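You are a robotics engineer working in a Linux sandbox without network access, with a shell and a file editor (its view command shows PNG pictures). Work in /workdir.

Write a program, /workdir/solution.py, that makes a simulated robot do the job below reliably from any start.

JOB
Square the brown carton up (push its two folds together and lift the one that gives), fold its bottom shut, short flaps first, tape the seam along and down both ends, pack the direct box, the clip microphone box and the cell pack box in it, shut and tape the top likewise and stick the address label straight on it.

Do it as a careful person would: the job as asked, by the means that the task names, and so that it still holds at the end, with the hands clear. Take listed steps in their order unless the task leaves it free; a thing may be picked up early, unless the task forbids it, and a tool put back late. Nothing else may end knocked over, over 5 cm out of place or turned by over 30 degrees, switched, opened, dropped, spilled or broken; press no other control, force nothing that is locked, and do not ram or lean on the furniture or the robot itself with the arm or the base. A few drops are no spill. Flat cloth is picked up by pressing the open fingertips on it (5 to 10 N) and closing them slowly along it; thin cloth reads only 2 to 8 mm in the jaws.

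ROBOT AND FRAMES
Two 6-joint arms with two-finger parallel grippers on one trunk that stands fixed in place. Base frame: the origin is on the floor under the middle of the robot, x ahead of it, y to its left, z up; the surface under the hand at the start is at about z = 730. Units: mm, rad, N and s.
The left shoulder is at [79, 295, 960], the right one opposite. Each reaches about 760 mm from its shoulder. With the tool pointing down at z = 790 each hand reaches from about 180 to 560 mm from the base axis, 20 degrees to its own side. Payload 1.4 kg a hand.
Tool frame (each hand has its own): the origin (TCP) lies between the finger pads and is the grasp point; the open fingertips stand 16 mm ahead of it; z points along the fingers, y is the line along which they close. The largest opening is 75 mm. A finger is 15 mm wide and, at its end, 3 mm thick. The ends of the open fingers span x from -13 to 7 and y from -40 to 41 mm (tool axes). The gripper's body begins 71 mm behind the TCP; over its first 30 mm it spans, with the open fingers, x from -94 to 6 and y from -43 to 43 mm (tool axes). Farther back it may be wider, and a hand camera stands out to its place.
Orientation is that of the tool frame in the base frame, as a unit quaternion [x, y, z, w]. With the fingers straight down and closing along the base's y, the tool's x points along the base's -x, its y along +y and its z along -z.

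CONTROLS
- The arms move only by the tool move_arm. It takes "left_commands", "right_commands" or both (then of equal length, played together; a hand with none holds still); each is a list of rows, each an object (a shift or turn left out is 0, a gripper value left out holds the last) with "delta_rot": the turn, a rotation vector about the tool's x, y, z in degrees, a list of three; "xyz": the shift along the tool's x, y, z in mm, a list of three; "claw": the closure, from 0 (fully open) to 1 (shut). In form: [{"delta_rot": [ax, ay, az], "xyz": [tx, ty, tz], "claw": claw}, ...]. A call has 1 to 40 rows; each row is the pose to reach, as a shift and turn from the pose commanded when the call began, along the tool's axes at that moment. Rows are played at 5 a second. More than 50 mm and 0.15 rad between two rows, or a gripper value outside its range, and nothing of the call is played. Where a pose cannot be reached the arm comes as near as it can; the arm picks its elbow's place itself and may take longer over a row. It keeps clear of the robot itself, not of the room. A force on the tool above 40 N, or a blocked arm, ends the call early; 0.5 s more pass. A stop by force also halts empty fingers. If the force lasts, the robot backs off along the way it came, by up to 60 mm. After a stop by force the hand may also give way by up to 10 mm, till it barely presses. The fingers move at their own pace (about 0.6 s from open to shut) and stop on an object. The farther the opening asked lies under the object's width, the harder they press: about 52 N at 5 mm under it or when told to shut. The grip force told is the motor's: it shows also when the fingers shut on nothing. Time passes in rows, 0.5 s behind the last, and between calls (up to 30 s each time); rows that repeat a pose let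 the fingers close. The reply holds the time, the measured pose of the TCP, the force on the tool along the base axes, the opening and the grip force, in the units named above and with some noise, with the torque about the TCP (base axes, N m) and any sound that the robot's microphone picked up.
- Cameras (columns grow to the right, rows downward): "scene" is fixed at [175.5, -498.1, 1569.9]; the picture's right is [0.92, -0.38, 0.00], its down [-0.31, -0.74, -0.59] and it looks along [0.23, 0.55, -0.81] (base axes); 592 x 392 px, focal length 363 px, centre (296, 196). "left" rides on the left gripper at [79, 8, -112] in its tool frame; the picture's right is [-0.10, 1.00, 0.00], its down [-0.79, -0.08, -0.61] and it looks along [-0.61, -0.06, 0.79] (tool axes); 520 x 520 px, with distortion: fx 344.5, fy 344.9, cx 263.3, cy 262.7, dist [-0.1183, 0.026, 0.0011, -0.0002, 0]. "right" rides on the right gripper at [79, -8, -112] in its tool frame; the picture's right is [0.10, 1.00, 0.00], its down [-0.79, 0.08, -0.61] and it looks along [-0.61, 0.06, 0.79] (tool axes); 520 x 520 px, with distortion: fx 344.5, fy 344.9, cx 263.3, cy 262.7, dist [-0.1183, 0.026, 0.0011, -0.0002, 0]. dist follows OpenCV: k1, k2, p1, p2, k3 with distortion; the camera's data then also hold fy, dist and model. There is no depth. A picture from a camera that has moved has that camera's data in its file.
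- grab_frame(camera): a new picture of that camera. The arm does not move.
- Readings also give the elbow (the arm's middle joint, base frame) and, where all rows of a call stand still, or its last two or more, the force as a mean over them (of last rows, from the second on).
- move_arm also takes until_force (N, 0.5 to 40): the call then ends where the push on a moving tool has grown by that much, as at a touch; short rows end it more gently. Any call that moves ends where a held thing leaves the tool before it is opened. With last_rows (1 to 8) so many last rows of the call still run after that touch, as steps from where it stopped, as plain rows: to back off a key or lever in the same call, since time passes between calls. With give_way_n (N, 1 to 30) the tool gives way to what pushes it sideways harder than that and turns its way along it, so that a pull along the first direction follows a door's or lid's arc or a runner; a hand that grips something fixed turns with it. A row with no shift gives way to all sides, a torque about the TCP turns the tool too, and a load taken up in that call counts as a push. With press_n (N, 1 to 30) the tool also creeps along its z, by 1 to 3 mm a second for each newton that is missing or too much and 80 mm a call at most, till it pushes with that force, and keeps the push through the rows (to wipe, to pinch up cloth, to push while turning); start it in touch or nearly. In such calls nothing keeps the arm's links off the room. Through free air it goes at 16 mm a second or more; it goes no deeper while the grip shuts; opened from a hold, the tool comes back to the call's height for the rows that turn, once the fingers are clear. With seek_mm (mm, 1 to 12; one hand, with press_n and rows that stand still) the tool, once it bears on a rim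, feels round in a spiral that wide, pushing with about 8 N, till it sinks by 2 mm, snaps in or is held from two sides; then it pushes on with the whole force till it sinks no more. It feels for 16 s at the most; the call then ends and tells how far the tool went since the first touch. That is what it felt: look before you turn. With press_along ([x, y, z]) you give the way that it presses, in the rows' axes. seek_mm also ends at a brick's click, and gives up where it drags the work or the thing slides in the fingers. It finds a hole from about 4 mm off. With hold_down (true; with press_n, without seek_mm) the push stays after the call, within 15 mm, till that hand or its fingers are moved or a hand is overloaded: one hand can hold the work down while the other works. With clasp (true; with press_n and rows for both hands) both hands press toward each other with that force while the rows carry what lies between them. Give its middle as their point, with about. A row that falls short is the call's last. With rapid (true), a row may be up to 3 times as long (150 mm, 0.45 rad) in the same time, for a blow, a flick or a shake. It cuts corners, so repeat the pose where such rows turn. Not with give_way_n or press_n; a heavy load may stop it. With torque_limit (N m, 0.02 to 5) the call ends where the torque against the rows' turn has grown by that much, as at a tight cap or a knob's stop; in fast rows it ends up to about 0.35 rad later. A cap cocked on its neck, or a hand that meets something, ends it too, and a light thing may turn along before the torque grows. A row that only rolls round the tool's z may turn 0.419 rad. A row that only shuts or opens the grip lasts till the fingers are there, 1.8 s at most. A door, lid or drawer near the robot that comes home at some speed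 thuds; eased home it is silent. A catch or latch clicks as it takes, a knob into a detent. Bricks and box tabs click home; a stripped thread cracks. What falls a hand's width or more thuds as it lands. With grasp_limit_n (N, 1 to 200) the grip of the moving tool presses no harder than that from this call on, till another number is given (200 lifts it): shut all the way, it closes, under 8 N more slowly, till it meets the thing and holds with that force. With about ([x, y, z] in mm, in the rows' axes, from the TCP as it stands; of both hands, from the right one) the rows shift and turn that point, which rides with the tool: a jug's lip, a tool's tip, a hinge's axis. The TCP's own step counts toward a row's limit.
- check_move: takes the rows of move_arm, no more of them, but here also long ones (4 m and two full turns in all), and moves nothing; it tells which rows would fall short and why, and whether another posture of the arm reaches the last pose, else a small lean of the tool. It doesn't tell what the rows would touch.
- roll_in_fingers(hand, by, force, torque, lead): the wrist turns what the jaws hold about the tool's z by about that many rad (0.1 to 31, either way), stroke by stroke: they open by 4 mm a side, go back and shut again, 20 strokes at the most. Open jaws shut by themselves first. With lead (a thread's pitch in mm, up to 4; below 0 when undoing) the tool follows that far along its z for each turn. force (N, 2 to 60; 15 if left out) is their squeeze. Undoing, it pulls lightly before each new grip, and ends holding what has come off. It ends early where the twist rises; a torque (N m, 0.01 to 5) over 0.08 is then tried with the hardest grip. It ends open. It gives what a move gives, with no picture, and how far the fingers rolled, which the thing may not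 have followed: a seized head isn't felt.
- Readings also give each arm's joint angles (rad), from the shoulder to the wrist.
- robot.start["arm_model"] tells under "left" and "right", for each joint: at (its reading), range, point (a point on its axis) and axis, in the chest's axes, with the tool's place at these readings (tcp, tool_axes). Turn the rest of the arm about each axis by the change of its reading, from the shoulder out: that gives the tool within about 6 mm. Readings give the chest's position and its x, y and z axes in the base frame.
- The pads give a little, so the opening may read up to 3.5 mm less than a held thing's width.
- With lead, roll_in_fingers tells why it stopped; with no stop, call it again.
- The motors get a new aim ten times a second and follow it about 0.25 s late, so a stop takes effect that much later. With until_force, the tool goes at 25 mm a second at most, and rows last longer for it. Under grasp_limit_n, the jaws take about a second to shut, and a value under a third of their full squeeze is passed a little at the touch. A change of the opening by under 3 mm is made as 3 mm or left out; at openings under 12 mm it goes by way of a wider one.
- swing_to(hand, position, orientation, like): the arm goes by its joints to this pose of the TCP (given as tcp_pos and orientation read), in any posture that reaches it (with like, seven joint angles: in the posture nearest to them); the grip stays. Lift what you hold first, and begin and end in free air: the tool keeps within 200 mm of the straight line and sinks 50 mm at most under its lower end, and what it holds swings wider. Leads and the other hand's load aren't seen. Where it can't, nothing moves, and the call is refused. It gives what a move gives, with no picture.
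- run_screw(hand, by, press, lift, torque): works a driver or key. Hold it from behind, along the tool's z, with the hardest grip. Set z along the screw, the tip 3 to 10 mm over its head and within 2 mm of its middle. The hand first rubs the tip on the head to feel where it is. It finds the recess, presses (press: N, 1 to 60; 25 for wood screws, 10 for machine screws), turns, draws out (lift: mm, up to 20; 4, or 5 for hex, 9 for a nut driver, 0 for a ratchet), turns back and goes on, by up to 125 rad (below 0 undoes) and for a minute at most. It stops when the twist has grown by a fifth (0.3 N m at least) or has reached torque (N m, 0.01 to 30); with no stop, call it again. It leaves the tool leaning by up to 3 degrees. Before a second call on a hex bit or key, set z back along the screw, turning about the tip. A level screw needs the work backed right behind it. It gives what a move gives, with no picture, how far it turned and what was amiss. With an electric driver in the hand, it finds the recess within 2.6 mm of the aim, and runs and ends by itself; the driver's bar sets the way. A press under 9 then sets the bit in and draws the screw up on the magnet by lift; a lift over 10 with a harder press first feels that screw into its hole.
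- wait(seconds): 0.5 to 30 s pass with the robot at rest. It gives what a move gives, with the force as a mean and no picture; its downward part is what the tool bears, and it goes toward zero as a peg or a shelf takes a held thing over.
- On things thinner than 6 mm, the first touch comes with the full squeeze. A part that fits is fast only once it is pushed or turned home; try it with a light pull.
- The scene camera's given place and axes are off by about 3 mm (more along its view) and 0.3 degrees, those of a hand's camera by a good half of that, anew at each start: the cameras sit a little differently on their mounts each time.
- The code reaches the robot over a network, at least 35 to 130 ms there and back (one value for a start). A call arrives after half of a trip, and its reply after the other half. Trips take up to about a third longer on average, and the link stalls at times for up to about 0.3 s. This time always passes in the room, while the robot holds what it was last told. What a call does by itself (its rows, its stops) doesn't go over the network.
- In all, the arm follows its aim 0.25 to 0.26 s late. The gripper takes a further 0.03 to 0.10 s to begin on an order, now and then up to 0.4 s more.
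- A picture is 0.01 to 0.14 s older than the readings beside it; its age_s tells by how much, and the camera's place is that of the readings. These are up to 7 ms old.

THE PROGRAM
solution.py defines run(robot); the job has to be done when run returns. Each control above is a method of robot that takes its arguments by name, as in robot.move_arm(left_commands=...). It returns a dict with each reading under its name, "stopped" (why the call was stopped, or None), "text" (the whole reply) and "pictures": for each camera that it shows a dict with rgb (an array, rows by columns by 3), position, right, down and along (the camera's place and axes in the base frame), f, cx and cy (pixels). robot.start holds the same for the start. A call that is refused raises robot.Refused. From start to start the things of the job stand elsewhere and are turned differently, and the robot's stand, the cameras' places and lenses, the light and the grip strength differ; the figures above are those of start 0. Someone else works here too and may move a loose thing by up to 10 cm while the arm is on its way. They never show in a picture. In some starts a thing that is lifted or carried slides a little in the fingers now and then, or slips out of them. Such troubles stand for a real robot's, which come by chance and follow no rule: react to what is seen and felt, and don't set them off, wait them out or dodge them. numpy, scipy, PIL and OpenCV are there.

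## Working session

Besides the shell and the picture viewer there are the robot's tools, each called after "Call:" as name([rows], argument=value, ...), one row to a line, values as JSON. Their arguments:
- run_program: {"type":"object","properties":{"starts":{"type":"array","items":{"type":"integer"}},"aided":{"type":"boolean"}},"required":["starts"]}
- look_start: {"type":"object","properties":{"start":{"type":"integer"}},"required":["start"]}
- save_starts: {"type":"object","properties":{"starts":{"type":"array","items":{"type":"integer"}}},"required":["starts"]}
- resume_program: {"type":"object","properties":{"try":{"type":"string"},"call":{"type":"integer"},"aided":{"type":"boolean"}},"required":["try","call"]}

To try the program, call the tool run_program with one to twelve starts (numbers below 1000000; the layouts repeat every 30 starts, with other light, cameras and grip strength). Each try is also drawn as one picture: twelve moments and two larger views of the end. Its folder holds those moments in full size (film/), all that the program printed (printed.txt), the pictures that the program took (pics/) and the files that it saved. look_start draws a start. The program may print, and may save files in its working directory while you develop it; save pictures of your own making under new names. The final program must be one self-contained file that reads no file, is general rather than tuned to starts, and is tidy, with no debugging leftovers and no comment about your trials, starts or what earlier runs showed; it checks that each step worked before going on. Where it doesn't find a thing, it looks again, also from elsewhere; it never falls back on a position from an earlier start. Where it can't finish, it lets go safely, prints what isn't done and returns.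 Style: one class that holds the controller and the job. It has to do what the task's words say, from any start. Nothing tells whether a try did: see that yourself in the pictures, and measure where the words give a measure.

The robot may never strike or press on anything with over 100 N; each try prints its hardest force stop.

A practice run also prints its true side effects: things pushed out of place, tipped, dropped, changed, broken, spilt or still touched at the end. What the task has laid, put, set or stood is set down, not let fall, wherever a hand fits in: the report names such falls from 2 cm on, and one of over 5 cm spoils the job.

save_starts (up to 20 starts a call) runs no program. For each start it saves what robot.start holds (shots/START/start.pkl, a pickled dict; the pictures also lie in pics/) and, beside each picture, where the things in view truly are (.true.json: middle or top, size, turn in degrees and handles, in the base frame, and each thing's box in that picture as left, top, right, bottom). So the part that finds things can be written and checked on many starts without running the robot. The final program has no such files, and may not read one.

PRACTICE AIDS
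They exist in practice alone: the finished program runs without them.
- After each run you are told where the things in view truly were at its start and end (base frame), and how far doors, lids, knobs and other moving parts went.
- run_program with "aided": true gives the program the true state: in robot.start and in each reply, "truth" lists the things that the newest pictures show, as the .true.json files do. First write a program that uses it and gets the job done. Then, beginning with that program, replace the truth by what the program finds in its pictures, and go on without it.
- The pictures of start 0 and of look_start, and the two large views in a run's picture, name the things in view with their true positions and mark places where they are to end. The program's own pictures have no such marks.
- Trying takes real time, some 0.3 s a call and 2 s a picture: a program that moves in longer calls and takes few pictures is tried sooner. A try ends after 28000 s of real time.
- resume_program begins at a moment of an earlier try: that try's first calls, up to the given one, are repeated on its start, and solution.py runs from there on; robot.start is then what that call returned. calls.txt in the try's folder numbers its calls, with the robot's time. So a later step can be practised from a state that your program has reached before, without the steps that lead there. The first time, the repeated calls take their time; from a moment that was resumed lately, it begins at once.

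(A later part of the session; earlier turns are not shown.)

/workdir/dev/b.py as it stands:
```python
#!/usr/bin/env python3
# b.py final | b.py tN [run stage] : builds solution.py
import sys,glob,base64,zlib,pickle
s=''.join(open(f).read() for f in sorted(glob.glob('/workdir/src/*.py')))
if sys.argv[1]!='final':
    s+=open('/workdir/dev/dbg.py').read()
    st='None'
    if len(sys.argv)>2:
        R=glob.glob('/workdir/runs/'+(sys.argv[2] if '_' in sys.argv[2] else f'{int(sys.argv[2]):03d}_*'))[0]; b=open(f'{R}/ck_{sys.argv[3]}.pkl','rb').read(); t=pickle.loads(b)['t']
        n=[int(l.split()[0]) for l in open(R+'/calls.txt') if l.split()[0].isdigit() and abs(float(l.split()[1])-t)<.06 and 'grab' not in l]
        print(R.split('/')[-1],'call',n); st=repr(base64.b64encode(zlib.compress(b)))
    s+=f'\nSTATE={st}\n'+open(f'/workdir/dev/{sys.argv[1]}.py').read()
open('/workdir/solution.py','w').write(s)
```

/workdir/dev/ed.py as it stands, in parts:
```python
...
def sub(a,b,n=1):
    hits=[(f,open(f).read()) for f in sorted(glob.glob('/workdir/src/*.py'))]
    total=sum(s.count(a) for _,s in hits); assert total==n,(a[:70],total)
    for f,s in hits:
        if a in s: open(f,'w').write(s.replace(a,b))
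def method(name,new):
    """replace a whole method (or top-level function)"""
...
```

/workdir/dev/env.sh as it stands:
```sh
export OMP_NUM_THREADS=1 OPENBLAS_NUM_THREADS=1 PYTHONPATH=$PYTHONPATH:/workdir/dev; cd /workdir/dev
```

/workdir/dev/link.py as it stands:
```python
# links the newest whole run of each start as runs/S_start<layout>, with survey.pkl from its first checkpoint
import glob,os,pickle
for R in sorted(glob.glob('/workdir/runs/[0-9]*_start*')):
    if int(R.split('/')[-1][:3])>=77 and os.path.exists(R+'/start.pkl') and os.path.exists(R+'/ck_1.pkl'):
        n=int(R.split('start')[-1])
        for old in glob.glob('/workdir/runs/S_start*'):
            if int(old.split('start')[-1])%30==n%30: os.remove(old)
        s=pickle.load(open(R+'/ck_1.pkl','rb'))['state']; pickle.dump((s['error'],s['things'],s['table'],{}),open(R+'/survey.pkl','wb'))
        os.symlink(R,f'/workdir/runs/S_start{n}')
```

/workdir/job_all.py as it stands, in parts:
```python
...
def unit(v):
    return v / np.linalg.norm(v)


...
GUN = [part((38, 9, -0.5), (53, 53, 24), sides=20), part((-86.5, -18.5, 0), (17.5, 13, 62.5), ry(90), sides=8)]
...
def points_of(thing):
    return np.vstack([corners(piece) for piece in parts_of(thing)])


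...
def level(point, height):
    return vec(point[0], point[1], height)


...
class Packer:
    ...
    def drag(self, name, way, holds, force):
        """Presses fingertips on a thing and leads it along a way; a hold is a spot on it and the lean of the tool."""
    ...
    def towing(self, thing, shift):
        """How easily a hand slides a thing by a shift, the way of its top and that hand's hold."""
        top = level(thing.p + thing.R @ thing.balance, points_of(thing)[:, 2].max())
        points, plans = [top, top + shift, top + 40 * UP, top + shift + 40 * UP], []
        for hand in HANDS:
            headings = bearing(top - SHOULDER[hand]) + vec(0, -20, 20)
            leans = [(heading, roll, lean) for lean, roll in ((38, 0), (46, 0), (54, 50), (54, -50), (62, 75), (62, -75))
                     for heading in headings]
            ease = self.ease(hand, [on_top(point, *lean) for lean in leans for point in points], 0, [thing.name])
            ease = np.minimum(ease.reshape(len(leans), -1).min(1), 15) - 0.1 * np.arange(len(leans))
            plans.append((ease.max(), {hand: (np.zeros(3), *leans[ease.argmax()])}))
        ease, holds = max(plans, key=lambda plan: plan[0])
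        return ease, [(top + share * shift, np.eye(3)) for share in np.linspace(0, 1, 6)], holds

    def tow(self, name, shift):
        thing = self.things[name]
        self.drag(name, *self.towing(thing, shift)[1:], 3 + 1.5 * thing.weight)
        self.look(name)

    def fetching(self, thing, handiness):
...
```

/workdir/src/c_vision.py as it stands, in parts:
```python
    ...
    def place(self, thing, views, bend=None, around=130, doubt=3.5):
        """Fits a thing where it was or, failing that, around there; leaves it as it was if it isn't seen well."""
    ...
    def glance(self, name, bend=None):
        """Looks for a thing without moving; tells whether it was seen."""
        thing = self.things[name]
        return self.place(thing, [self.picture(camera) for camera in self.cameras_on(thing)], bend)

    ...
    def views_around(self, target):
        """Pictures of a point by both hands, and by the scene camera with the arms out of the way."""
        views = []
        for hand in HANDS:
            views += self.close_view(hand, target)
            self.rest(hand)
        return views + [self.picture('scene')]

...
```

```bash
cd /workdir; cat src/c_vision.py
```

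```text
    # --------------------------------------------------------------------------------------------- seeing

    def picture(self, camera):
        return self.view_of(camera, self.robot.grab_frame(camera=camera)['pictures'][camera])

    def view_of(self, camera, shot):
        """A picture without distortion, balanced on the grey of the table, and all that tells where it was taken."""
        rgb, f, c = shot['rgb'], vec(shot['f'], shot.get('fy', shot['f'])), vec(shot['cx'], shot['cy'])
        if 'dist' in shot:
            rgb = cv2.undistort(rgb, np.array([[f[0], 0, c[0]], [0, f[1], c[1]], [0, 0, 1]]), vec(*shot['dist']))
        given = vec(*shot['position']), np.array([shot['right'], shot['down'], shot['along']]).T
        view = SimpleNamespace(camera=camera, f=f, c=c, given=given, tints={}, hidden=np.zeros(rgb.shape[:2], np.uint8),
                               joints={hand: self.joints(hand) for hand in HANDS},
                               widths={hand: self.reply[hand + '_width'] for hand in HANDS})
        self.place_camera(view)
        self.mask_robot(view)
        rgb = cv2.GaussianBlur(rgb.astype(np.float32), (0, 0), 0.6)
        rows, columns = np.nonzero(view.hidden[::4, ::4] == 0)
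        rays = np.c_[(4 * np.c_[columns, rows] - c) / f, np.ones(len(rows))] @ view.R.T
        ground = view.p + rays * (view.p[2] - TABLE) / np.maximum(-rays[:, 2:], 1e-3)
        pixels = rgb[4 * rows, 4 * columns] + 1
        weight = np.where((np.abs(ground[:, :2] - (450, -100)) < (220, 520)).all(1), 1, 0.05) * (pixels.min(1) > 55)
        grey = np.ones(3)
        for limit in (0.25, 0.15, 0.08):
            neutral = weight * ((pixels / grey).min(1) > (1 - limit) * (pixels / grey).max(1)) + 1e-9
            grey = np.average(pixels, 0, neutral)
        view.hsv = cv2.cvtColor((rgb / grey).astype(np.float32), cv2.COLOR_RGB2HSV)
        return view

    def place_camera(self, view):
        error, pose = self.error[view.camera][-6:], view.given
        if view.camera in HANDS:
            q = view.joints[view.camera]
            pose = compose(self.forward(view.camera, q)[1:], compose(invert(chain(view.camera, q)[2:]), pose))
        view.p, view.R = compose(pose, (error[3:], turn(error[:3])))

    def mask_robot(self, view):
        view.hidden[:] = 0
        for hand in HANDS:
            q, half = view.joints[hand], view.widths[hand] / 2
            balls = self.balls(hand, q, 2 * half, load=None)
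            _, p, R = self.forward(hand, q)
            for side in (-1, 1):
                finger = [(x, side * y, z) for xs, ys, z in (((7, -10), (half - 1, half + 5), 17),
                                                             ((7, -94), (half - 1, half + 40), -62))
                          for x in xs for y in ys]
                paint(view.hidden, view, p + np.array(finger) @ R.T)
            if hand == view.camera:
                view.hidden[int(view.c[1] + 0.3 * view.f[1]):] = 1
                balls = balls[:9]
            depth = (balls[:, :3] - view.p) @ view.R[:, 2]
            for ball, distance in zip(balls[depth > 30], depth[depth > 30]):
                centre = project(view, ball[:3])
                if np.abs(centre - view.c).max() < 900:
                    radius = (ball[3] + 8) * view.f[0] / distance * np.linalg.norm(ball[:3] - view.p) / distance
                    cv2.circle(view.hidden, tuple(int(v) for v in centre), int(radius), 1, -1)
        view.hidden[:] = cv2.dilate(view.hidden, np.ones((7, 7), np.uint8))

    def evidence(self, view, thing):
        """The thing's colour in a picture; NaN where the robot or a nearer thing is in the way."""
        hidden = np.zeros_like(view.hidden)
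        distance = np.linalg.norm(thing.p - view.p)
        for other in self.things.values():
            for piece in parts_of(other, hidden=True) if other.name != thing.name else []:
                points = corners(piece)
                nearer = np.linalg.norm(piece.centre - view.p) < distance and points[:, 2].max() > thing.p[2]
                if nearer or thing.name == 'table':
                    paint(hidden, view, points)
        hidden = cv2.dilate(hidden, np.ones((3, 3), np.uint8)) | view.hidden
        return np.where(hidden, np.nan, tint(view, thing.colour)[0]).astype(np.float32)

    def search(self, thing, views, low, high, yaws, step):
        """Puts a thing on the table where the pictures best show it, within a range of x, y and added yaw."""
        pieces = parts_of(thing)
        spacing = np.sqrt(sum(np.prod(np.sort(2 * piece.half)[1:]) for piece in pieces) / 70)
        inside = np.vstack([lattice(piece, spacing, 4) for piece in pieces]) - thing.p
        hull = cv2.convexHull(inside[:, :2].astype(np.float32))[:, 0]
        rim = np.vstack([np.linspace(a, b, 2 + int(np.linalg.norm(a - b) / spacing))[1:]
                         + unit(b - a)[::-1] * (1, -1) * (10 + step) for a, b in zip(hull, np.roll(hull, -1, 0))])
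        probes = np.vstack([inside, np.c_[rim, np.full(len(rim), TABLE - thing.p[2])]])
        shares = [self.evidence(view, thing) for view in views]

        def mean_share(points):
            values = np.array([sample(share, project(view, points)) for view, share in zip(views, shares)])
            return np.nansum(values, 0), np.isfinite(values).sum(0)

        places = np.array([(x, y, thing.p[2]) for x in np.arange(low[0], high[0] + 1, step)
                           for y in np.arange(low[1], high[1] + 1, step)])
        taken = self.obstacles(('table', 'leaflet', thing.name))
        free = gaps(np.c_[places, np.full(len(places), 12)][:, None], taken) > 0
        places = places[free] if free.any() and thing.name in BOXES else places
        total, count = mean_share(places[:, None] + inside[::len(inside) // 12 + 1])
        places = places[np.argsort(-total.sum(1) / (count.sum(1) + 3))[:500]]
        scores = []
        for yaw in yaws:
            total, count = mean_share(places[:, None] + probes @ rz(yaw).T)
            inner, outer = slice(len(inside)), slice(len(inside), None)
            scores.append(total[:, inner].sum(1) / (count[:, inner].sum(1) + 0.15 * len(inside))
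                          - 0.6 * (total[:, outer].sum(1) + 1) / (count[:, outer].sum(1) + 3))
        yaw, place = np.unravel_index(np.argmax(scores), np.shape(scores))
        thing.p, thing.R = places[place], rz(yaws[yaw]) @ thing.R
        return np.max(scores)

    def stand(self, thing):
        """Lowers or lifts a thing onto the table."""
        thing.p = thing.p + (TABLE - points_of(thing)[:, 2].min()) * UP

    def fit(self, things, views, reaches, bend=None, calibrate=False, spread=(40, 40, 0, 0, 0, 15)):
        """Moves things till their outlines lie on the edges in the pictures, which are sought within each reach.

        spread tells how far a thing may shift and turn: along the base's axes, or those of the tool that holds it.
        bend tells the same of the carton's angles. With calibrate the errors of arms and cameras are fitted too.
        Each thing is told the share of its visible outline that matches, and the doubt that is left of its pose.
        """
        before = [copy.copy(thing) for thing in things]
        bend = np.zeros(9) if bend is None else np.asarray(bend, float)
        spreads = [np.r_[spread, bend if thing.shape is not None else []] for thing in things]
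        spreads += [ARM_SPREAD, ARM_SPREAD, SCENE_SPREAD] if calibrate else []
        cuts, sigma = np.cumsum([len(s) for s in spreads])[:-1], np.concatenate(spreads)
        x, free = np.zeros(len(sigma)), np.flatnonzero(sigma)
        if calibrate:
            x[cuts[-3]:] = np.concatenate([self.error[camera] for camera in HANDS + ('scene',)]) / sigma[cuts[-3]:]

        def adopt(values):
            values = np.split(values * sigma, cuts)
            for thing, old, change in zip(things, before, values):
                axes = self.pose(thing.holder)[1] if thing.holder else np.eye(3)
                thing.p, thing.R = old.p + axes @ change[:3], turn(axes @ np.radians(change[3:6])) @ old.R
                if thing.shape is not None:
                    thing.shape = old.shape + change[6:]
                    self.stand(thing)
            if calibrate:
                self.error = dict(zip(HANDS + ('scene',), values[-3:]))
                for view in views:
                    self.place_camera(view)

        def misses(values):
            adopt(values)
            points = [points_of(thing) for thing in things]
            return np.concatenate([np.zeros(0)] + [
                ((project(view, points[k][a] * (1 - share) + points[k][b] * share) - target) * normal).sum(1)
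                for k, view, a, b, share, target, normal in matches])

        for reach in reaches:
            matches, visible = [], np.zeros(len(things))
            for (k, thing), view in itertools.product(enumerate(things), views):
                a, b, share, pixel, normal = outline(view, thing, 4 if view.camera == 'scene' else 8)
                if len(a):
                    colour = self.evidence(view, thing)
                    visible[k] += np.isfinite(sample(colour, pixel - 2 * normal) + sample(colour, pixel + 2 * normal)).sum()
                    zoom = np.clip(view.f[0] / np.linalg.norm(thing.p - view.p), 1, 2.5)
                    offset = edge_offsets(colour, tint(view, thing.colour)[1], pixel, normal,
                                          int(reach * zoom) if view.camera in HANDS else max(3, reach // 3))
                    target, good = pixel + offset[:, None] * normal, np.isfinite(offset)
                    matches.append((k, view, a[good], b[good], share[good], target[good], normal[good] / zoom))
            miss = misses(x)
            slope = np.array([misses(x + 0.01 * np.eye(len(x))[i]) - miss for i in free]).T / 0.01
            change = np.zeros(len(free))
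            for scale in np.geomspace(reach / 1.5, max(0.8, reach / 8), 8):
                weighted = slope.T / (1 + ((miss + slope @ change) / scale) ** 2) ** 2 / max(2, reach / 3) ** 2
                information = weighted @ slope + np.eye(len(free))
                change = -np.linalg.solve(information, weighted @ miss + x[free])
            x[free] += change
            miss = misses(x)
        owner = np.concatenate([np.zeros(0)] + [np.full(len(match[2]), match[0]) for match in matches])
        doubt = np.zeros(len(x))
        doubt[free] = np.sqrt(np.diag(np.linalg.inv(information))) * sigma[free]
        for k, (thing, own) in enumerate(zip(things, np.split(doubt, cuts))):
            thing.match = (np.abs(miss[owner == k]) < (3 if thing.holder else 2)).sum() / (visible[k] + 3)
            thing.doubt = np.linalg.norm(own[:6])
            if thing.holder:
                thing.grip = compose(invert(self.pose(thing.holder)), (thing.p, thing.R))

    def fit_best(self, thing, views, starts, **options):
        """Fits a thing from each of some poses, and keeps the fit that matches best."""
        fits = []
        for p, R in starts:
            fits.append(copy.copy(thing))
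            fits[-1].p, fits[-1].R = p, R
            self.fit(fits[-1:], views, (18, 9, 4), **options)
        vars(thing).update(vars(max(fits, key=lambda fitted: fitted.match)))

    def slot_side(self, views):
        """Above 0 if the flat carton's upper flaps part on the side where they should."""
        carton, darkness = self.things['carton'], np.zeros(2)
        for view, (k, x) in itertools.product(views, enumerate((30, -30))):
            strip = np.array([[(x + dx, 6, z) for dx in range(-12, 13, 2)] for z in (-110, -90, -70, 70, 90, 110)])
            value = np.where(view.hidden, np.nan, view.hsv[..., 2]).astype(np.float32)
            value = sample(value, project(view, carton.p + strip @ carton.R.T))
            darkness[k] += np.nansum(np.maximum(0.85 - value.min(1) / np.median(value, 1), 0))
        return darkness[0] - darkness[1]

    def recognise(self, views):
        """Finds all things in the survey's pictures, and with them the errors of the arms and cameras."""
        scene = [view for view in views if view.camera == 'scene']
        carton = new_thing('carton', 'brown', [], 0, np.r_[2.0, np.zeros(8)])
        carton.R = ON_ITS_FRONT
        self.stand(carton)
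        wanted = [(carton, 180, 10, 15), (new_thing('gun', 'gun', GUN, 29, extra=GUN_NOSE), 360, 10, 12)]
        wanted += [(new_thing(name, colour, [part((0, 0, 0), size / 2)], size[2] / 2), 180, 15, 8)
                   for name, (colour, size) in BOXES.items()]

        def find(thing, period, turn_step, step, pictures, least):
            if self.search(thing, pictures, (200, -750), (900, 480), np.arange(0, period, turn_step), step) > least:
                self.things[thing.name] = thing

        self.things, self.unseen = {}, []
        for entry in wanted:
            find(*entry, scene, 0.45)
        if 'carton' not in self.things:
            find(*wanted[0], views, 0)
        self.fit(list(self.things.values()), scene, (24, 12, 6))
        self.fit(list(self.things.values()), views, (48, 36, 24, 12), calibrate=True, spread=(5, 5, 0, 0, 0, 3))
        for view in views:
            self.mask_robot(view)
        for entry in wanted:
            if entry[0].name not in self.things or entry[0].match < 0.55:
                find(*entry, views, 0.2)
        if self.slot_side(views) < 0:
            carton.R = rz(180) @ carton.R
        self.fit(list(self.things.values()), views, (12, 6, 4, 3), calibrate=True)
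        self.find_fittings(views)

    def find_feeder(self, views, low, high):
        """Finds the feeder within a range of x and y, and the side on which the label leaves it."""
        feeder = self.things['feeder'] = new_thing('feeder', 'dark', FEEDER, 37.5, extra=FEEDER_LIP)
        self.search(feeder, views, low, high, np.arange(0, 90, 10), 12)
        self.fit_best(feeder, views, [(feeder.p, rz(yaw) @ feeder.R) for yaw in (0, 30, 60)])
        feeder.R = max((rz(yaw) @ feeder.R for yaw in range(0, 360, 90)), key=lambda R: self.label_share(views, R))
        self.fit([feeder], views, (9, 6, 4))

    def find_fittings(self, views):
        """Finds the feeder, the leaflet and the table's near left corner."""
        self.find_feeder(views, (250, -600), (950, 500))
        leaflet = new_thing('leaflet', 'print', LEAFLET, 133, extra=LEAFLET_STAND)
        self.search(leaflet, views, (600, -600), (1050, 200), np.arange(-32, 33, 8), 25)
        self.search(leaflet, views, leaflet.p - 30, leaflet.p + 30, np.arange(-6, 7, 2), 6)
        self.things['leaflet'] = leaflet
        self.table = new_thing('table', 'pale', [part((250, -450, 0), (250, 450, 0.1))], 0)
        self.search(self.table, views, (100, 200), (450, 750), np.arange(-24, 25, 4), 20)
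        self.fit([self.table], views, (36, 18, 9, 4))
        self.unseen = [part(self.table.p + self.table.R @ vec(780, 0, 0), (100, 1500, 900), self.table.R)]

    def shown(self, view, colour, points):
        """How much a picture has a colour at some points; NaN where the robot is in the way."""
        return sample(np.where(view.hidden, np.nan, tint(view, colour)[0]).astype(np.float32), project(view, points))

    def label_share(self, views, R):
        """How pale the place is where the label lies on a feeder that has these axes."""
        points = self.things['feeder'].p + (lattice(LABEL[0], 8, 6) + LABEL_ON_FEEDER) @ R.T
        points = points[np.linalg.norm(points - self.things['feeder'].p, axis=1) < 68]
        values = np.array([self.shown(view, 'pale', points) for view in views])
        return np.nansum(values) / (np.isfinite(values).sum() + 1)

    def mount(self, hand):
        """Pose of a hand's camera in its tool frame."""
        shot = self.robot.start['pictures'][hand]
        axes = np.array([shot['right'], shot['down'], shot['along']]).T
        return compose(invert(chain(hand, self.joints(hand))[2:]), (vec(*shot['position']), axes))

    def viewpoints(self, hand, target, near, far, count=600):
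        """Free postures from which a hand's camera sees a point beside its fingers."""
        place, axes = self.mounts[hand]
        heading, pitch, lean, roll, distance = self.random.uniform(
            (-35, -10, -35, -90, near), (35, 85, 35, 90, far), (count, 5)).T
        R = rz(bearing(target - SHOULDER[hand]) + heading) @ ry(-pitch) @ rx(lean) @ rz(roll) @ DOWN
        ray = R @ axes @ unit(vec(0, -0.36, 1))
        q = self.inverse(hand, (target - ray * distance[:, None] - R @ place, R))
        q = q[(slack(q) > 8) & (ray[:, 2] < -0.45)]
        return q[(self.clearance(hand, q) > 28) & (self.apart(hand, q) > 70)] if len(q) else q

    def survey_views(self):
        """Pictures of the whole table from postures that differ as much as possible."""
        targets = {'left': [(400, 350), (600, 200), (400, 150), (620, 0), (450, 0), (350, -100), (500, -150),
                            (400, -200), (450, -80)],
                   'right': [(420, -520), (520, -450), (680, -300), (400, -350), (330, -220), (520, -220),
                             (420, -150), (660, -80), (450, -30)]}
        self.rest(*HANDS)
        views = [self.picture('scene')]
        for hand in HANDS:
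            used = [self.aim[hand]]
            for x, y in targets[hand]:
                q = self.viewpoints(hand, vec(x, y, TABLE), 280, 450)
                if len(q):
                    novelty = np.linalg.norm((q[:, None] - used) * vec(0.3, 1, 1, 1, 1.5, 0.6), axis=-1).min(1)
                    used.append(q[novelty.argmax()])
                    self.travel(hand, used[-1], hold=3)
                    views.append(self.picture(hand))
            views.append(self.picture('scene'))
            self.rest(hand)
        return views

    def survey(self):
        """Looks the table over, once more if a thing is missing."""
        views = []
        for _ in range(2):
            views += self.survey_views()
            self.recognise(views)
            missing = [name for name in ('carton', 'gun', 'feeder', *BOXES)
                       if name not in self.things or self.things[name].match < 0.35]
            if not missing:
                return
        raise RuntimeError('not found: ' + ', '.join(missing))

    def cameras_on(self, thing):
        """The cameras that have a thing before them."""
        cameras = ['scene']
        for hand in HANDS:
            place, axes = compose(self.pose(hand), self.mounts[hand])
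            local = (points_of(thing) - place) @ axes
            if ((np.abs(local[:, :2]).max(1) < 0.75 * local[:, 2]) & (local[:, 1] < 0.25 * local[:, 2])).mean() > 0.2:
                cameras.append(hand)
        return cameras

    def place(self, thing, views, bend=None, around=130, doubt=3.5):
        """Fits a thing where it was or, failing that, around there; leaves it as it was if it isn't seen well."""
        old = copy.copy(thing)
        if bend is None and thing.shape is not None and thing.shape[SHEAR] > 20:
            bend = [2.5] + [1.5] * 8
        self.fit([thing], views, (18, 9, 4), bend)
        if thing.match < 0.6:
            near = copy.copy(thing)
            vars(thing).update(vars(old))
            span = 180 if around > 200 and thing.name == 'gun' else 90 if around > 200 or thing.name in BOXES else 40
            self.search(thing, views, old.p - around, old.p + around, np.arange(-span, span + 1, 10), 9)
            self.fit([thing], views, (18, 9, 4), bend)
            if thing.match < near.match + 0.1:
                vars(thing).update(vars(near))
        if thing.match > 0.42 and thing.doubt < doubt:
            return True
        vars(thing).update(vars(old))
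        return False

    def glance(self, name, bend=None):
        """Looks for a thing without moving; tells whether it was seen."""
        thing = self.things[name]
        return self.place(thing, [self.picture(camera) for camera in self.cameras_on(thing)], bend)

    def close_view(self, hand, target):
        """A picture of a point by a hand's camera, from the nearest posture that has it in view; or none."""
        q = self.viewpoints(hand, target, 230, 420)
        if not len(q) or self.load(hand):
            return []
        self.travel(hand, q[np.linalg.norm(q - self.aim[hand], axis=1).argmin()], hold=3)
        return [self.picture(hand)]

    def views_around(self, target):
        """Pictures of a point by both hands, and by the scene camera with the arms out of the way."""
        views = []
        for hand in HANDS:
            views += self.close_view(hand, target)
            self.rest(hand)
        return views + [self.picture('scene')]

    def look(self, name, bend=None):
        """Finds where a thing is now, from other places and farther around if a glance won't do."""
        thing = self.things[name]
        if self.glance(name, bend):
            return thing
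        for around in (130, 400):
            if self.place(thing, self.views_around(thing.p), bend, around):
                return thing
        raise RuntimeError(f'the {name} is not to be seen')

    def review(self):
        """Checks in a picture of the scene whether things have been moved."""
        views = [self.picture('scene')]
        for name, thing in self.things.items():
            if name not in ('leaflet', *self.packed) and not thing.holder:
                old = copy.copy(thing)
                seen = self.place(thing, views, doubt=10) and thing.match > 0.55
                if not seen or np.linalg.norm(points_of(thing) - points_of(old), axis=1).mean() < 12:
                    vars(thing).update(vars(old))

    def best_guess(self, guesses, views, bend=None, least=0.5):
        """Seeks each guess at how a thing lies, and gives the index of the best one if it is good; the first counts more."""
        worth = [guess.match if self.place(guess, views, bend, 260) else 0 for guess in guesses]
        worth[0] *= 1.15
        if max(worth) < least:
            raise RuntimeError(f'the {guesses[0].name} is not to be seen')
        return np.argmax(worth)

    def find_carton(self):
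        """Finds the carton after a mishap, in which it may have tipped over or sprung open or shut."""
        carton, (c, Y) = self.things['carton'], self.frame()
        if self.glance('carton') and carton.match > 0.75:
            return
        ways = [(self.turns, carton.shape)]
        if self.turns == LYING:
            ways += [(LYING, np.r_[shear, np.zeros(8)]) for shear in (2, 25, 55, 90)]
        if carton.shape[SHEAR] > 75 and not self.packed:
            ways += [(turns, carton.shape) for turns in (self.turns - 1, self.turns + 1) if LYING <= turns <= UPRIGHT]
        guesses = [self.posed_carton(turns, c, Y, shape) for turns, shape in ways]
        best = self.best_guess(guesses, self.views_around(c), [8] + [6] * 8)
        self.turns, self.things['carton'] = ways[best][0], guesses[best]

    def find_fallen(self, name):
        """Finds a thing that has left the hand; a box may lie on another side now, aslant, or in the carton."""
        thing = self.things[name]
        guesses = [copy.copy(thing)]
        if name in BOXES:
            half = thing.parts[0].half[[0, 2, 1]]
            guesses.append(new_thing(name, thing.colour, [part((0, 0, 0), half)], half[2]))
            guesses[1].p, guesses[1].R = level(thing.p, guesses[1].p[2]), thing.R
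            if self.turns == UPRIGHT and self.in_carton(name):
                self.packed.append(name)
                return
        views = self.views_around(thing.p)
        thing = self.things[name] = guesses[self.best_guess(guesses, views, least=0.4)]
        aslant = copy.copy(thing)
        self.fit([aslant], views, (12, 9, 6, 4), spread=(10, 10, 6, 8, 8, 8))
        if aslant.match > thing.match + 0.08:
            self.things[name] = aslant

    def approach(self, name, poses, width, bend=None):
        """Takes the hands to poses by a thing, and again if it then shows that the thing has been moved."""
        for _ in range(4):
            before = points_of(self.things[name])
            self.gather(poses(), width)
            if not self.glance(name, bend) or np.abs(points_of(self.things[name]) - before).mean() < 6:
                return
        raise RuntimeError(f'the {name} does not stay in its place')
```

```bash
cd /workdir; cat src/a_geometry.py
```

```text
"""Squares a flat carton up, shuts and tapes its bottom, packs three boxes, shuts, tapes and labels it.

Lengths are in mm, forces in N, joint angles in rad and all other angles in degrees. A pose is a pair of
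a position and a rotation matrix in the base frame.
"""
import copy
import itertools
from contextlib import contextmanager
from types import SimpleNamespace

import cv2
import numpy as np
from scipy.sparse.csgraph import dijkstra
from scipy.spatial.transform import Rotation


# ---------------------------------------------------------------------------------------------- geometry

def vec(*values):
    return np.array(values, float)


def unit(v):
    return v / np.linalg.norm(v)


def sin(degrees):
    return np.sin(np.radians(degrees))


def cos(degrees):
    return np.cos(np.radians(degrees))


def wrap(degrees, period=360):
    return (degrees + period / 2) % period - period / 2


def bearing(v):
    return np.degrees(np.arctan2(v[1], v[0]))


def about(axis, degrees):
    """Rotation matrix about a coordinate axis, or a stack of them."""
    c, s = cos(degrees), sin(degrees)
    i, j = (axis + 1) % 3, (axis + 2) % 3
    R = np.zeros(np.shape(c) + (3, 3))
    R[..., axis, axis] = 1
    R[..., i, i] = R[..., j, j] = c
    R[..., j, i], R[..., i, j] = s, -s
    return R


def rx(degrees):
    return about(0, degrees)


def ry(degrees):
    return about(1, degrees)


def rz(degrees):
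    return about(2, degrees)


def turn(rotation_vector):
    return cv2.Rodrigues(np.asarray(rotation_vector, float))[0]


def turn_between(a, b):
    """Rotation vector, along the axes of a, that takes a to b."""
    return Rotation.from_matrix(a.T @ b).as_rotvec()


def angle_between(a, b):
    return np.degrees(np.linalg.norm(turn_between(a, b)))


def compose(a, b):
    return a[0] + a[1] @ b[0], a[1] @ b[1]


def invert(a):
    return -a[1].T @ a[0], a[1].T


def shifted(pose, by):
    return pose[0] + by, pose[1]


def blend(a, b, share):
    return a[0] + (b[0] - a[0]) * share, a[1] @ turn(turn_between(a[1], b[1]) * share)


def steps_between(a, b, step, angle):
    need = max(np.linalg.norm(a[0] - b[0]) / step, np.linalg.norm(turn_between(a[1], b[1])) / angle)
    return max(1, int(np.ceil(need - 1e-6)))


def tip_at(point, R, spot=(-1.5, 0, 16)):
    """Tool pose that puts a spot of the tool, by default the shut fingertips, at a point."""
    return point - R @ vec(*spot), R


def beads(a, b, radius, count):
    """A row of balls (x, y, z, radius) from a to b."""
    return np.c_[np.linspace(a, b, count), np.full(count, radius)]


# ------------------------------------------------------------------------------------------------ robot

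UP = vec(0, 0, 1)
DOWN = np.diag([-1.0, 1.0, -1.0])
TABLE = 730.0
HANDS = ('left', 'right')
SIDE = {'left': 1, 'right': -1}
OTHER = {'left': 'right', 'right': 'left'}
SHOULDER = {hand: vec(60, 300 * SIDE[hand], 960) for hand in HANDS}
WIDEST = 75.0
WRIST = vec(-44, 0, -166.3)
FOREARM, STRAIGHT = np.hypot(245, 60), np.arctan2(60, 245)
LOWER = vec(-2.58, -1.53, 0.36, -1.535, 0.2, -2.058)
UPPER = vec(3.01, 2.05, 3.05, 1.535, 2.94, 2.058)
STIFFNESS = vec(300, 300, 300, 13, 13.3, 10)
BENDING = vec(0, 1.3, 1.6, 3.7, 3.9, 6) / 1000
FLEX = 0.35
# Small turns that the tool may take where the arm does not reach a pose, with their angles.
LEANS = [(turn(np.radians(angle) * unit(vec(*axis))), angle) for angle in (1, 2, 3.5, 5, 7, 9, 12)
         for axis in itertools.product((-1, 0, 1), repeat=3) if any(axis)]
# Spread of what the readings miss: joint zeros, tilt and shift of the arm's foot, turn and shift of its camera.
ARM_SPREAD = np.r_[0.01, 0.01, 0.015, 0.05, 0.03, 0.03, 0.004, 0.01, 0.001, 14, 4, 4, [0.002] * 3, 1.2, 1.2, 2]
SCENE_SPREAD = np.r_[[0.004] * 3, 2, 2, 3]


def chain(hand, q):
    """Joint points, joint axes, TCP and tool axes of the nominal arm; q may be a stack of postures."""
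    s = SIDE[hand]
    a = np.moveaxis(np.degrees(q), -1, 0)
    yaw = rz(-s * a[0])
    upper = yaw @ ry(a[1])
    fore = upper @ ry(a[2] - 90)
    pitched = fore @ ry(a[3] - 90)
    swung = pitched @ rx(s * (a[4] - 90))
    R = swung @ rz(s * a[5]) @ DOWN
    shoulder = SHOULDER[hand] + yaw @ vec(20, 0, 0)
    elbow = shoulder + upper @ vec(0, 0, 264)
    knuckle = elbow + fore @ vec(245, 0, 60)
    wrist = knuckle + pitched @ vec(0, 0, -74)
    points = np.stack([SHOULDER[hand] + 0 * wrist, shoulder, elbow, knuckle, wrist, wrist], -2)
    axes = np.stack([-s * yaw[..., 2]] + [yaw[..., 1]] * 3 + [s * pitched[..., 0], s * swung[..., 2]], -2)
    return points, axes, wrist - R @ WRIST, R


def sag(hand, q):
    """How far the arm's own weight bends it at each joint, beyond what the motors read."""
    points, axes, p, R = chain(hand, q)
    masses = ((points[..., 2, :], 6, 2), (points[..., 3, :], 7, 3), (points[..., 4, :], 4, 5),
              (p + R @ vec(-5, 0, -72), 9, 6))
    lever = sum((centre[..., None, :] - points) * (weight * (np.arange(6) < joints))[:, None]
                for centre, weight, joints in masses) / 1000
    return BENDING * (axes[..., 1] * lever[..., 0] - axes[..., 0] * lever[..., 1])


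def solve_arm(hand, p, R):
    """Joint angles of the nominal arm for a pose or a stack of poses; beyond its reach the elbow passes its limit."""
    s = SIDE[hand]
    x, y, z = np.moveaxis(p + R @ WRIST - SHOULDER[hand], -1, 0)
    yaw = np.arctan2(y, x)
    M = rz(-np.degrees(yaw)) @ R @ DOWN
    swing = np.arcsin(np.clip(-M[..., 1, 2], -1, 1))
    pitch = np.arctan2(M[..., 0, 2], M[..., 2, 2])
    N = rx(-np.degrees(swing)) @ ry(-np.degrees(pitch)) @ M
    out, up = np.hypot(x, y) - 20 + 74 * np.sin(pitch), z + 74 * np.cos(pitch)
    bend = np.arccos(np.clip((out ** 2 + up ** 2 - 264 ** 2 - FOREARM ** 2) / (2 * 264 * FOREARM), -1, 1))
    q2 = np.arctan2(out, up) - np.arctan2(FOREARM * np.sin(bend), 264 + FOREARM * np.cos(bend))
    q3 = bend + STRAIGHT
    q4 = wrap(pitch + np.pi - q2 - q3, 2 * np.pi)
    q3 = q3 - np.maximum(np.hypot(out, up) - 264 - FOREARM, 0) / 100
    return np.stack([-s * yaw, q2, q3, q4, np.pi / 2 + s * swing, s * np.arctan2(N[..., 1, 0], N[..., 0, 0])], -1)


def slack(q):
    """How far a posture, or each of a stack, is from a joint limit (0.01 rad) or from a stretched arm (mm)."""
    reach = np.sqrt(264 ** 2 + FOREARM ** 2 + 2 * 264 * FOREARM * np.cos(q[..., 2] - STRAIGHT))
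    return np.minimum(100 * np.minimum(q - LOWER, UPPER - q).min(-1), 510 - reach)


def hand_balls(hand, width):
    """Balls that cover the fingers, the gripper and its camera, in the tool frame."""
    balls = [beads((x, -24, -88), (x, 24, -88), 24, 2) for x in (-72, -44, -16)]
    balls += [beads((-44, 0, -118), WRIST, 42, 3), beads((15, 0, -112), (50, 0, -112), 14, 2),
              [[79, 8 * SIDE[hand], -112, 22]]]
    for side, (along, count) in itertools.product((-1, 1), ((0, 2), (.12, 2), (.27, 3), (.5, 3), (.8, 3))):
        radius = max(3, 1.5 + 17 * along)
        y, z = side * (width / 2 + 1.5 + 17 * along), 13 - 81 * along
        balls.append(beads((6 - radius, y, z), (radius - 10 - 85 * along, y, z), radius, count))
    return np.vstack(balls)


# ----------------------------------------------------------------------------------------------- things

def part(centre, half, R=np.eye(3), sides=4):
    """A block, or with more sides a cylinder about its z."""
    return SimpleNamespace(centre=vec(*centre), half=vec(*half), R=R, sides=sides)


def corners(piece):
    angles = (np.arange(piece.sides) + 0.5) * 360 / piece.sides
    ring = np.c_[cos(angles), sin(angles)] * (np.sqrt(2) if piece.sides == 4 else 1.01)
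    local = np.vstack([np.c_[ring, np.full(piece.sides, z)] for z in (-1, 1)])
    return piece.centre + (local * piece.half) @ piece.R.T


def lattice(piece, spacing, inset=0.0):
    """Points that fill a part evenly."""
    spans = np.maximum(piece.half - inset, 0)
    local = np.array(list(itertools.product(*[np.linspace(-h, h, 1 + int(np.ceil(2 * h / spacing))) for h in spans])))
    if piece.sides > 4:
        local = local[np.linalg.norm(local[:, :2], axis=1) <= spans[0] * 1.05]
    return piece.centre + local @ piece.R.T


def gaps(balls, pieces):
    """Least distance between balls (..., n, 4) and parts, for each leading index."""
    R = np.array([piece.R for piece in pieces])
    centre = np.einsum('ki,kij->kj', [piece.centre for piece in pieces], R)
    local = (balls[..., :3] @ np.concatenate(R, 1)).reshape(balls.shape[:-1] + (-1, 3)) - centre
    beyond = np.abs(local) - np.array([piece.half for piece in pieces])
    outside = np.maximum(beyond, 0)
    distance = np.sqrt(np.einsum('...i,...i', outside, outside)) + np.minimum(beyond.max(-1), 0)
    return (distance.min(-1) - balls[..., 3]).min(-1)


def gap_between(pieces, others):
    """Least distance between two sets of parts."""
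    own = np.vstack([lattice(piece, 70) for piece in pieces])
    foreign = np.vstack([corners(piece) for piece in others])
    return min(gaps(np.c_[own, np.zeros(len(own))], others), gaps(np.c_[foreign, np.zeros(len(foreign))], pieces))


def ball_gaps(a, b):
    """Least distance between two sets of balls, for each leading index."""
    square = ((a[..., :3] ** 2).sum(-1)[..., None] + (b[..., :3] ** 2).sum(-1)[..., None, :]
              - 2 * a[..., :3] @ np.swapaxes(b[..., :3], -1, -2))
    return (np.sqrt(np.maximum(square, 0)) - a[..., 3:] - b[..., None, :, 3]).min((-1, -2))


BOXES = {'direct box': ('orange', vec(98, 47, 35)),
         'clip microphone box': ('purple', vec(109, 44, 32)),
         'cell pack box': ('green', vec(61, 51, 29))}
WEIGHTS = {'gun': 3.5, 'carton': 0.0, 'label': 0.0}
ROLLER = vec(141.5, -50.5, 0)
GUN = [part((38, 9, -0.5), (53, 53, 24), sides=20), part((-86.5, -18.5, 0), (17.5, 13, 62.5), ry(90), sides=8)]
GUN_NOSE = [part((95, -35, 0), (58, 27, 28))]
FEEDER = [part((0, 4, -0.5), (59.5, 55, 37))]
FEEDER_LIP = [part((0, -55, 35), (45, 4, 2)), part((0, -70, 30), (31, 16, 12))]
LABEL = [part((0, 0, 0), (28, 45, 0.3))]
LABEL_ON_FEEDER = vec(0, -38, 37.5)
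LEAFLET = [part((0, 0, 0), (2, 210, 148), ry(27))]
LEAFLET_STAND = [part((20, 0, -8), (20, 228, 148), ry(27))]
PLATFORM = [part((-135, 0, 426), (300, 440, 426)), part((0, 0, 1200), (80, 70, 500))]
TABLE_TOP = part((700, 0, TABLE - 200), (900, 1500, 200))

# The carton's own x runs along its seams, y from its front to its back wall and z from its bottom to its top.
# Its shape is the angle between its walls, then the angles of its flaps: two short and two long at each end.
SHEAR, BOTTOM, TOP = 0, 1, 5
ON_ITS_FRONT = np.array([[0.0, 0, 1], [1, 0, 0], [0, 1, 0]])
LYING, INVERTED, LYING_AGAIN, UPRIGHT = range(4)


def carton_parts(shape):
    across = vec(-cos(shape[SHEAR]), sin(shape[SHEAR]), 0)
    along = vec(1, 0, 0)
    walls = [(side * 100 * along, side * np.cross(across, UP), 70, 47) for side in (1, -1)]
    walls += [(side * 70 * across, side * vec(0, 1, 0), 102, 51) for side in (-1, 1)]
    pieces = []
    for index, (middle, out, length, height) in enumerate(walls):
        R = np.array([out, np.cross(UP, out), UP]).T
        pieces.append(part(middle + 2 * out, (2, length, height), R))
        for end, first in ((-1, BOTTOM), (1, TOP)):
            folded = R @ ry(-end * shape[first + index])
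            hinge = middle + 2 * out + end * height * UP
            pieces.append(part(hinge + end * 35 * folded[:, 2], (2, length - 3, 35), folded))
    return pieces


def parts_of(thing, hidden=False):
    """The parts of a thing in the base frame; with hidden, also those that do not bear its colour."""
    pieces = thing.parts if thing.shape is None else carton_parts(thing.shape)
    return [part(thing.p + thing.R @ piece.centre, piece.half, thing.R @ piece.R, piece.sides)
            for piece in pieces + (thing.extra if hidden else [])]


def points_of(thing):
    return np.vstack([corners(piece) for piece in parts_of(thing)])


def new_thing(name, colour, parts, height, shape=None, extra=()):
    """A thing on the table; balance is where its weight bears, in its own frame."""
    return SimpleNamespace(name=name, colour=colour, parts=parts, extra=list(extra), shape=shape,
                           weight=WEIGHTS.get(name, 1.5), balance=vec(25 * (name == 'gun'), 0, 0),
                           height=height, p=vec(0, 0, TABLE + height), R=np.eye(3), match=0.0, doubt=np.inf,
                           holder=None, grip=None, girth=0.0, origin=None)
```

```bash
. /workdir/dev/env.sh; cat > /tmp/e.py <<'EOF'
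from ed import *
sub("""        top = level(thing.p + thing.R @ thing.balance, points_of(thing)[:, 2].max())
""", """        behind_hub = thing.R @ GUN[0].centre - 26 * unit(shift)
        top = level(thing.p + behind_hub * (thing.name == 'gun'), points_of(thing)[:, 2].max())
""")
sub("""        self.drag(name, *self.towing(thing, shift)[1:], 3 + 1.5 * thing.weight)
        self.look(name)
""", """        self.drag(name, *self.towing(thing, shift)[1:], 3 + 1.5 * thing.weight)
        self.seek(name)
""")
method('look', '''    def seek(self, name, bend=None):
        """Finds a thing in pictures from several places, near where it was and then farther around."""
        thing = self.things[name]
        for around in (130, 400):
            if self.place(thing, self.views_around(thing.p), bend, around):
                return thing
        raise RuntimeError(f'the {name} is not to be seen')

    def look(self, name, bend=None):
        """Finds where a thing is now, if possible without moving."""
        return self.things[name] if self.glance(name, bend) else self.seek(name, bend)
''')
EOF
python3 /tmp/e.py; grep -n "def seek" -A14 ../src/c_vision.py; cat ed.py; cat ../src/d_stations.py
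```

```text
356:    def seek(self, name, bend=None):
357-        """Finds a thing in pictures from several places, near where it was and then farther around."""
358-        thing = self.things[name]
359-        for around in (130, 400):
360-            if self.place(thing, self.views_around(thing.p), bend, around):
361-                return thing
362-        raise RuntimeError(f'the {name} is not to be seen')
363-
364-    def look(self, name, bend=None):
365-        """Finds where a thing is now, if possible without moving."""
366-        return self.things[name] if self.glance(name, bend) else self.seek(name, bend)
367-
368-    def review(self):
369-        """Checks in a picture of the scene whether things have been moved."""
370-        views = [self.picture('scene')]
import glob
def sub(a,b,n=1):
    hits=[(f,open(f).read()) for f in sorted(glob.glob('/workdir/src/*.py'))]
    total=sum(s.count(a) for _,s in hits); assert total==n,(a[:70],total)
    for f,s in hits:
        if a in s: open(f,'w').write(s.replace(a,b))
def method(name,new):
    """replace a whole method (or top-level function)"""
    import re
    for f in sorted(glob.glob('/workdir/src/*.py')):
        s=open(f).read(); m=re.search(r'^( *)def '+name+r'\(.*\n(?:(?:\1 +.*|)\n)*',s,re.M)
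        if m:
            old=m.group(0); tail=old[len(old.rstrip('\n')):]
            open(f,'w').write(s[:m.start()]+(new.strip('\n')+tail if new else '')+s[m.end():]); return
    raise KeyError(name)

    # ---------------------------------------------------------------------------------- places to work at

    def frame(self):
        """The carton's middle and heading."""
        carton = self.things['carton']
        return carton.p, rz(bearing(carton.R[:, 0]) - 90)

    def posed_carton(self, turns, c, Y, shape):
        """A copy of the carton after so many quarter turns away from the robot."""
        carton = copy.copy(self.things['carton'])
        carton.p, carton.R, carton.shape = c, Y @ ry(90 * turns) @ ON_ITS_FRONT, vec(*shape)
        self.stand(carton)
        return carton

    def set_carton(self, turns, c, Y, shape):
        self.turns, self.things['carton'] = turns, self.posed_carton(turns, c, Y, shape)

    def on_table(self, points):
        """How far inside the table's front and left edges the outermost point lies."""
        local = (points - self.table.p) @ self.table.R
        return np.minimum(local[..., 0], -local[..., 1]).min(-1)

    def ease(self, hand, poses, width, skip=(), load=None):
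        """For each pose, the smaller of the arm's clearance and its slack."""
        q = self.inverse(hand, (np.array([p for p, _ in poses]), np.array([R for _, R in poses])))
        ease = slack(q)
        good = ease > -10
        if good.any():
            ease[good] = np.minimum(ease[good], self.clearance(hand, q[good], skip, width, load))
        return ease

    def rehearsal(self, station, c, Y):
        """The outermost tool poses (hand, poses, width, load) and the shapes of the carton in the work at a place."""
        gun = self.things['gun'], invert(GUN_WORK)
        straight, keys, cartons = np.r_[90, np.zeros(8)], [], []

        def tipping(middle):
            keys.append(('right', [at_fork(middle, Y, 0, 58, depth, 5) for depth in (-35, 28)], 45, None))

        def sliding(middle):
            keys.extend((hand, [astride(hand, level(middle, z) + Y @ vec(-44, 0, 0), Y, 52, 42, 15)
                                for z in (800, 900)], WIDEST, None) for hand in HANDS)

        if station == 'square':
            tube = level(c, TABLE + 74) + Y @ vec(0, 70, 0)
            keys += [(hand, [at_fold(hand, c, Y, 10, z) for z in (4, 70)], FOLD_WIDTH[hand], None) for hand in HANDS]
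            keys.append(('right', [in_notch(tube + Y @ vec(0, -100, -70), Y, a)[0] for a in (60, 100, 135)], 60, None))
            tipping(tube)
            cartons = [self.posed_carton(LYING, c + Y @ vec(0, y, 0), Y, np.r_[shear, np.zeros(8)])
                       for y, shear in ((0, 2), (70, 90), (120, 135))]
        for turns in {'tape': STANDING, 'pack': [UPRIGHT]}.get(station, []):
            middle = level(c, STANDING[turns])
            cartons.append(self.posed_carton(turns, middle, Y, np.r_[90, [90 * (turns == UPRIGHT)] * 4, np.zeros(4)]))
            for hand in HANDS:
                folds = [on_short_flap(hand, middle, Y, *a)[0] for a in ((0, 56, 25), (90,), (145,))]
                if station == 'pack':
                    folds += [on_short_flap(hand, middle, Y, 0, 35, 65)[0], inside_short_flap(hand, middle, Y, 0)[0]]
                else:
                    folds += [on_long_flap(hand, middle, Y, *a)[0] for a in ((0, 56, 22), (90,))]
                keys.append((hand, folds, 0, None))
            if turns == UPRIGHT:
                sliding(middle)
            if station == 'tape':
                keys.append(('left', [on_both_flaps(middle, Y, 48)[0], over_the_gun(middle, Y, 0),
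                                      over_the_gun(middle, Y, 50)], 40, None))
                way = ((-150, -50, 80), (-116, -50, 80), (-86, 18, 76), (20, 12, 35), (88, 12, 3), (119, -55, 3),
                       (220, -55, 45))
                keys.append(('right', [compose(gun_at(middle, Y, vec(3, y, z), raised), GUN_WORK)
                                       for y, z, raised in way], 22, gun))
        if station == 'tape' or (station == 'turn' and self.turns == INVERTED):
            keys += [(hand, [astride(hand, level(c, 851) + Y @ vec(-44, 0, 0), Y, 62, 45, 15),
                             astride(hand, level(c, 848) + Y @ vec(15, 0, 0), Y, -10, 45, 15)], WIDEST, None)
                     for hand in HANDS]
        elif station == 'turn':
            tipping(level(c, TABLE + 74))
        if station == 'tape':
            tube = level(c, TABLE + 74) + Y @ vec(15, 0, 0)
            tipping(tube)
            keys.append(('right', [at_fork(level(c, STANDING[INVERTED] + 8), Y, 90, 0, 28)], 0, None))
            cartons.append(self.posed_carton(LYING_AGAIN, tube, Y, np.r_[90, [90] * 4, np.zeros(4)]))
        if station == 'slide':
            keys += [(hand, [self.clasping(hand, self.clasp_point(c, Y), Y, CLASP[self.turns][2], 0)], WIDEST, None)
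                     for hand in HANDS]
            cartons.append(self.posed_carton(self.turns, c, Y, self.things['carton'].shape))
        if station == 'pack':
            cartons.append(self.posed_carton(UPRIGHT, c, Y, np.r_[90, [90] * 4, -60, -60, 0, 0]))
            keys += [('left', [self.packing_pose(name, level(c, STANDING[UPRIGHT]), Y, up)[0] for up in (6, 95)],
                      60, None) for name in BOXES]
        return keys, cartons

    def comfort(self, station, c, Y, skip=()):
        """The least room, slack and support that a place offers for its work."""
        keys, cartons = self.rehearsal(station, c, Y)
        skip = ('table', 'carton', *BOXES, *skip)
        eases = [self.ease(hand, poses, width, skip + ('gun',) * bool(load), load).min()
                 for hand, poses, width, load in keys]
        for carton in cartons:
            eases += [gap_between(parts_of(carton), self.obstacles(skip)),
                      self.on_table(carton.p[None]) - (65 if station == 'square' else 55)]
        if station == 'pack':
            eases.append(self.on_table(c[None] + vec(0, 245, 0)))
        return min(eases)

    def best_place(self, station, wanted, skip=(), enough=18):
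        """The most comfortable place for a station, and of good ones the nearest to the wanted x, y and yaw."""
        def worth(x):
            return (min(self.comfort(station, level(x, TABLE), rz(x[2]), skip), enough)
                    - 0.03 * np.linalg.norm((x - wanted) * (1, 1, 3)))

        starts = [wanted + (dx, dy, 0) for dx in (0, -35, 40) for dy in (0, -60, 60)]
        scores = [worth(x) for x in starts]
        best, score = starts[np.argmax(scores)], max(scores)
        for size in (24, 24, 12, 12, 6):
            for step in np.vstack([np.eye(3), -np.eye(3)]) * (size, size, size / 3):
                value = worth(best + step)
                if value > score:
                    best, score = best + step, value
        return level(best, TABLE), rz(best[2])

    def choose_stations(self):
        """Settles where the carton is squared, taped and packed; the gun and the boxes will make way."""
        self.stations['tape'] = self.best_place('tape', vec(440, -110, 3), ['gun'])
        self.stations['pack'] = self.best_place('pack', vec(410, 45, 0), ['gun'])
        self.stations['square'] = self.frame()
        if self.comfort('square', *self.frame(), ['gun']) < 10:
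            self.stations['square'] = self.best_place('square', vec(440, -160, 0), ['gun'], 25)

    def reserved(self, stations):
        """Balls that fill the room which the arms and the carton need at these stations."""
        balls, cartons = [], []
        for station in stations:
            keys, shapes = self.rehearsal(station, *self.stations[station])
            cartons += shapes
            for hand, poses, width, load in keys:
                for pose in poses:
                    q = self.inverse(hand, pose)
                    balls += [self.balls(hand, q, width, load)] if slack(q) > -12 else []
        if 'square' in stations:
            (a, A), (b, B) = self.frame(), self.stations['square']
            spin = wrap(bearing(B[:, 0]) - bearing(A[:, 0]))
            cartons += [self.posed_carton(LYING, a + (b - a) * share, rz(spin * part_way) @ A, self.things['carton'].shape)
                        for share in (0, 1) for part_way in np.linspace(0, 1, 1 + int(abs(spin) / 15))]
        points = np.vstack([lattice(piece, 50) for carton in cartons for piece in parts_of(carton)])
        balls = np.vstack(balls + [np.c_[points, np.full(len(points), 8)]])
        return balls[balls[:, 2] - balls[:, 3] < TABLE + 85]

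    def room_for(self, thing, reserved):
        """How far a thing is from the reserved room, from all other things and from the table's edges."""
        pieces = parts_of(thing, hidden=True)
        points = np.vstack([lattice(piece, 30) for piece in pieces])
        others = self.obstacles(('table', 'carton', thing.name))
        return min(gaps(reserved, pieces), gaps(np.c_[points, np.zeros(len(points))], others) - 8,
                   self.on_table(points) + 8)

    def free_places(self, thing, reserved, xs, ys, yaws):
        """Copies of a thing at places on the table, each with its room, if it has any."""
        places = []
        for x, y in itertools.product(xs, ys):
            ball = vec(x, y, thing.p[2], 20)[None]
            if ball_gaps(ball, reserved) < 0 or self.on_table(ball[:, :3]) < 25:
                continue
            near = reserved[np.linalg.norm(reserved[:, :2] - (x, y), axis=1) < 260]
            for yaw in yaws:
                moved = copy.copy(thing)
                moved.p, moved.R = ball[0, :3], rz(yaw)
                places.append((self.room_for(moved, near if len(near) else reserved), moved))
        return [place for place in places if place[0] > -10]
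```

```bash
. /workdir/dev/env.sh; python3 link.py | tail -2; time python3 dry2.py 'S_*' 2>&1 | cut -c1-200 | tail -60; cd ..; python3 dev/b.py t5
```

```text
40 21s t(417,-116,-3) p(410,45,0) s(440,-106,4) 
42 23s t(428,-104,3) p(375,45,0) s(386,-220,-14) 
43 20s t(422,-110,-1) p(428,27,0) s(474,-160,-2) 
44 22s t(428,-110,-1) p(416,15,0) s(387,-154,0) 
46 20s t(434,-122,-1) p(420,39,0) s(429,-157,-0) 
47 22s t(422,-110,-1) p(434,39,2) s(387,-154,0) 
49 18s t(429,-122,-1) p(420,45,0) s(440,-130,0) 
multiprocessing.pool.RemoteTraceback: 
"""
Traceback (most recent call last):
  File "/workdir/dev/dry2.py", line 60, in one
    try: step()
         ~~~~^^
  File "/workdir/job_all.py", line 2504, in prepare
    self.park_boxes()
    ~~~~~~~~~~~~~~~^^
  File "/workdir/job_all.py", line 1697, in park_boxes
    if not any(self.park(name, reserved if name == first else wider, name == first, towed)
           ~~~^^^^^^^^^^^^^^^^^^^^^^^^^^^^^^^^^^^^^^^^^^^^^^^^^^^^^^^^^^^^^^^^^^^^^^^^^^^^
  File "/workdir/job_all.py", line 1697, in <genexpr>
    if not any(self.park(name, reserved if name == first else wider, name == first, towed)
               ~~~~~~~~~^^^^^^^^^^^^^^^^^^^^^^^^^^^^^^^^^^^^^^^^^^^^^^^^^^^^^^^^^^^^^^^^^^
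  File "/workdir/job_all.py", line 1679, in park
    return self.fetch_box(name)
           ~~~~~~~~~~~~~~^^^^^^
  File "/workdir/job_all.py", line 1687, in fetch_box
    self.tow(name, shift)
    ~~~~~~~~^^^^^^^^^^^^^
  File "/workdir/job_all.py", line 1861, in tow
    self.seek(name)
    ~~~~~~~~~^^^^^^
  File "/workdir/job_all.py", line 1253, in seek
    if self.place(thing, self.views_around(thing.p), bend, around):
                         ~~~~~~~~~~~~~~~~~^^^^^^^^^
  File "/workdir/job_all.py", line 1245, in views_around
    views += self.close_view(hand, target)
             ~~~~~~~~~~~~~~~^^^^^^^^^^^^^^
  File "/workdir/job_all.py", line 1239, in close_view
    return [self.picture(hand)]
            ~~~~~~~~~~~~^^^^^^
  File "/workdir/job_all.py", line 898, in picture
    return self.view_of(camera, self.robot.grab_frame(camera=camera)['pictures'][camera])
                                ^^^^^^^^^^^^^^^^^^^^^
AttributeError: type object 'Rb' has no attribute 'grab_frame'
"""

The above exception was the direct cause of the following exception:

Traceback (most recent call last):
  File "/workdir/dev/dry2.py", line 66, in <module>
    for o in (map(one,RR) if len(RR)<2 else Pool(2).imap(one,RR)): print(o,flush=True)
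              ^^^^^^^^^^^^^^^^^^^^^^^^^^^^^^^^^^^^^^^^^^^^^^^^^^
AttributeError: type object 'Rb' has no attribute 'grab_frame'
real	3m10.286s
user	6m5.046s
sys	0m10.853s
```

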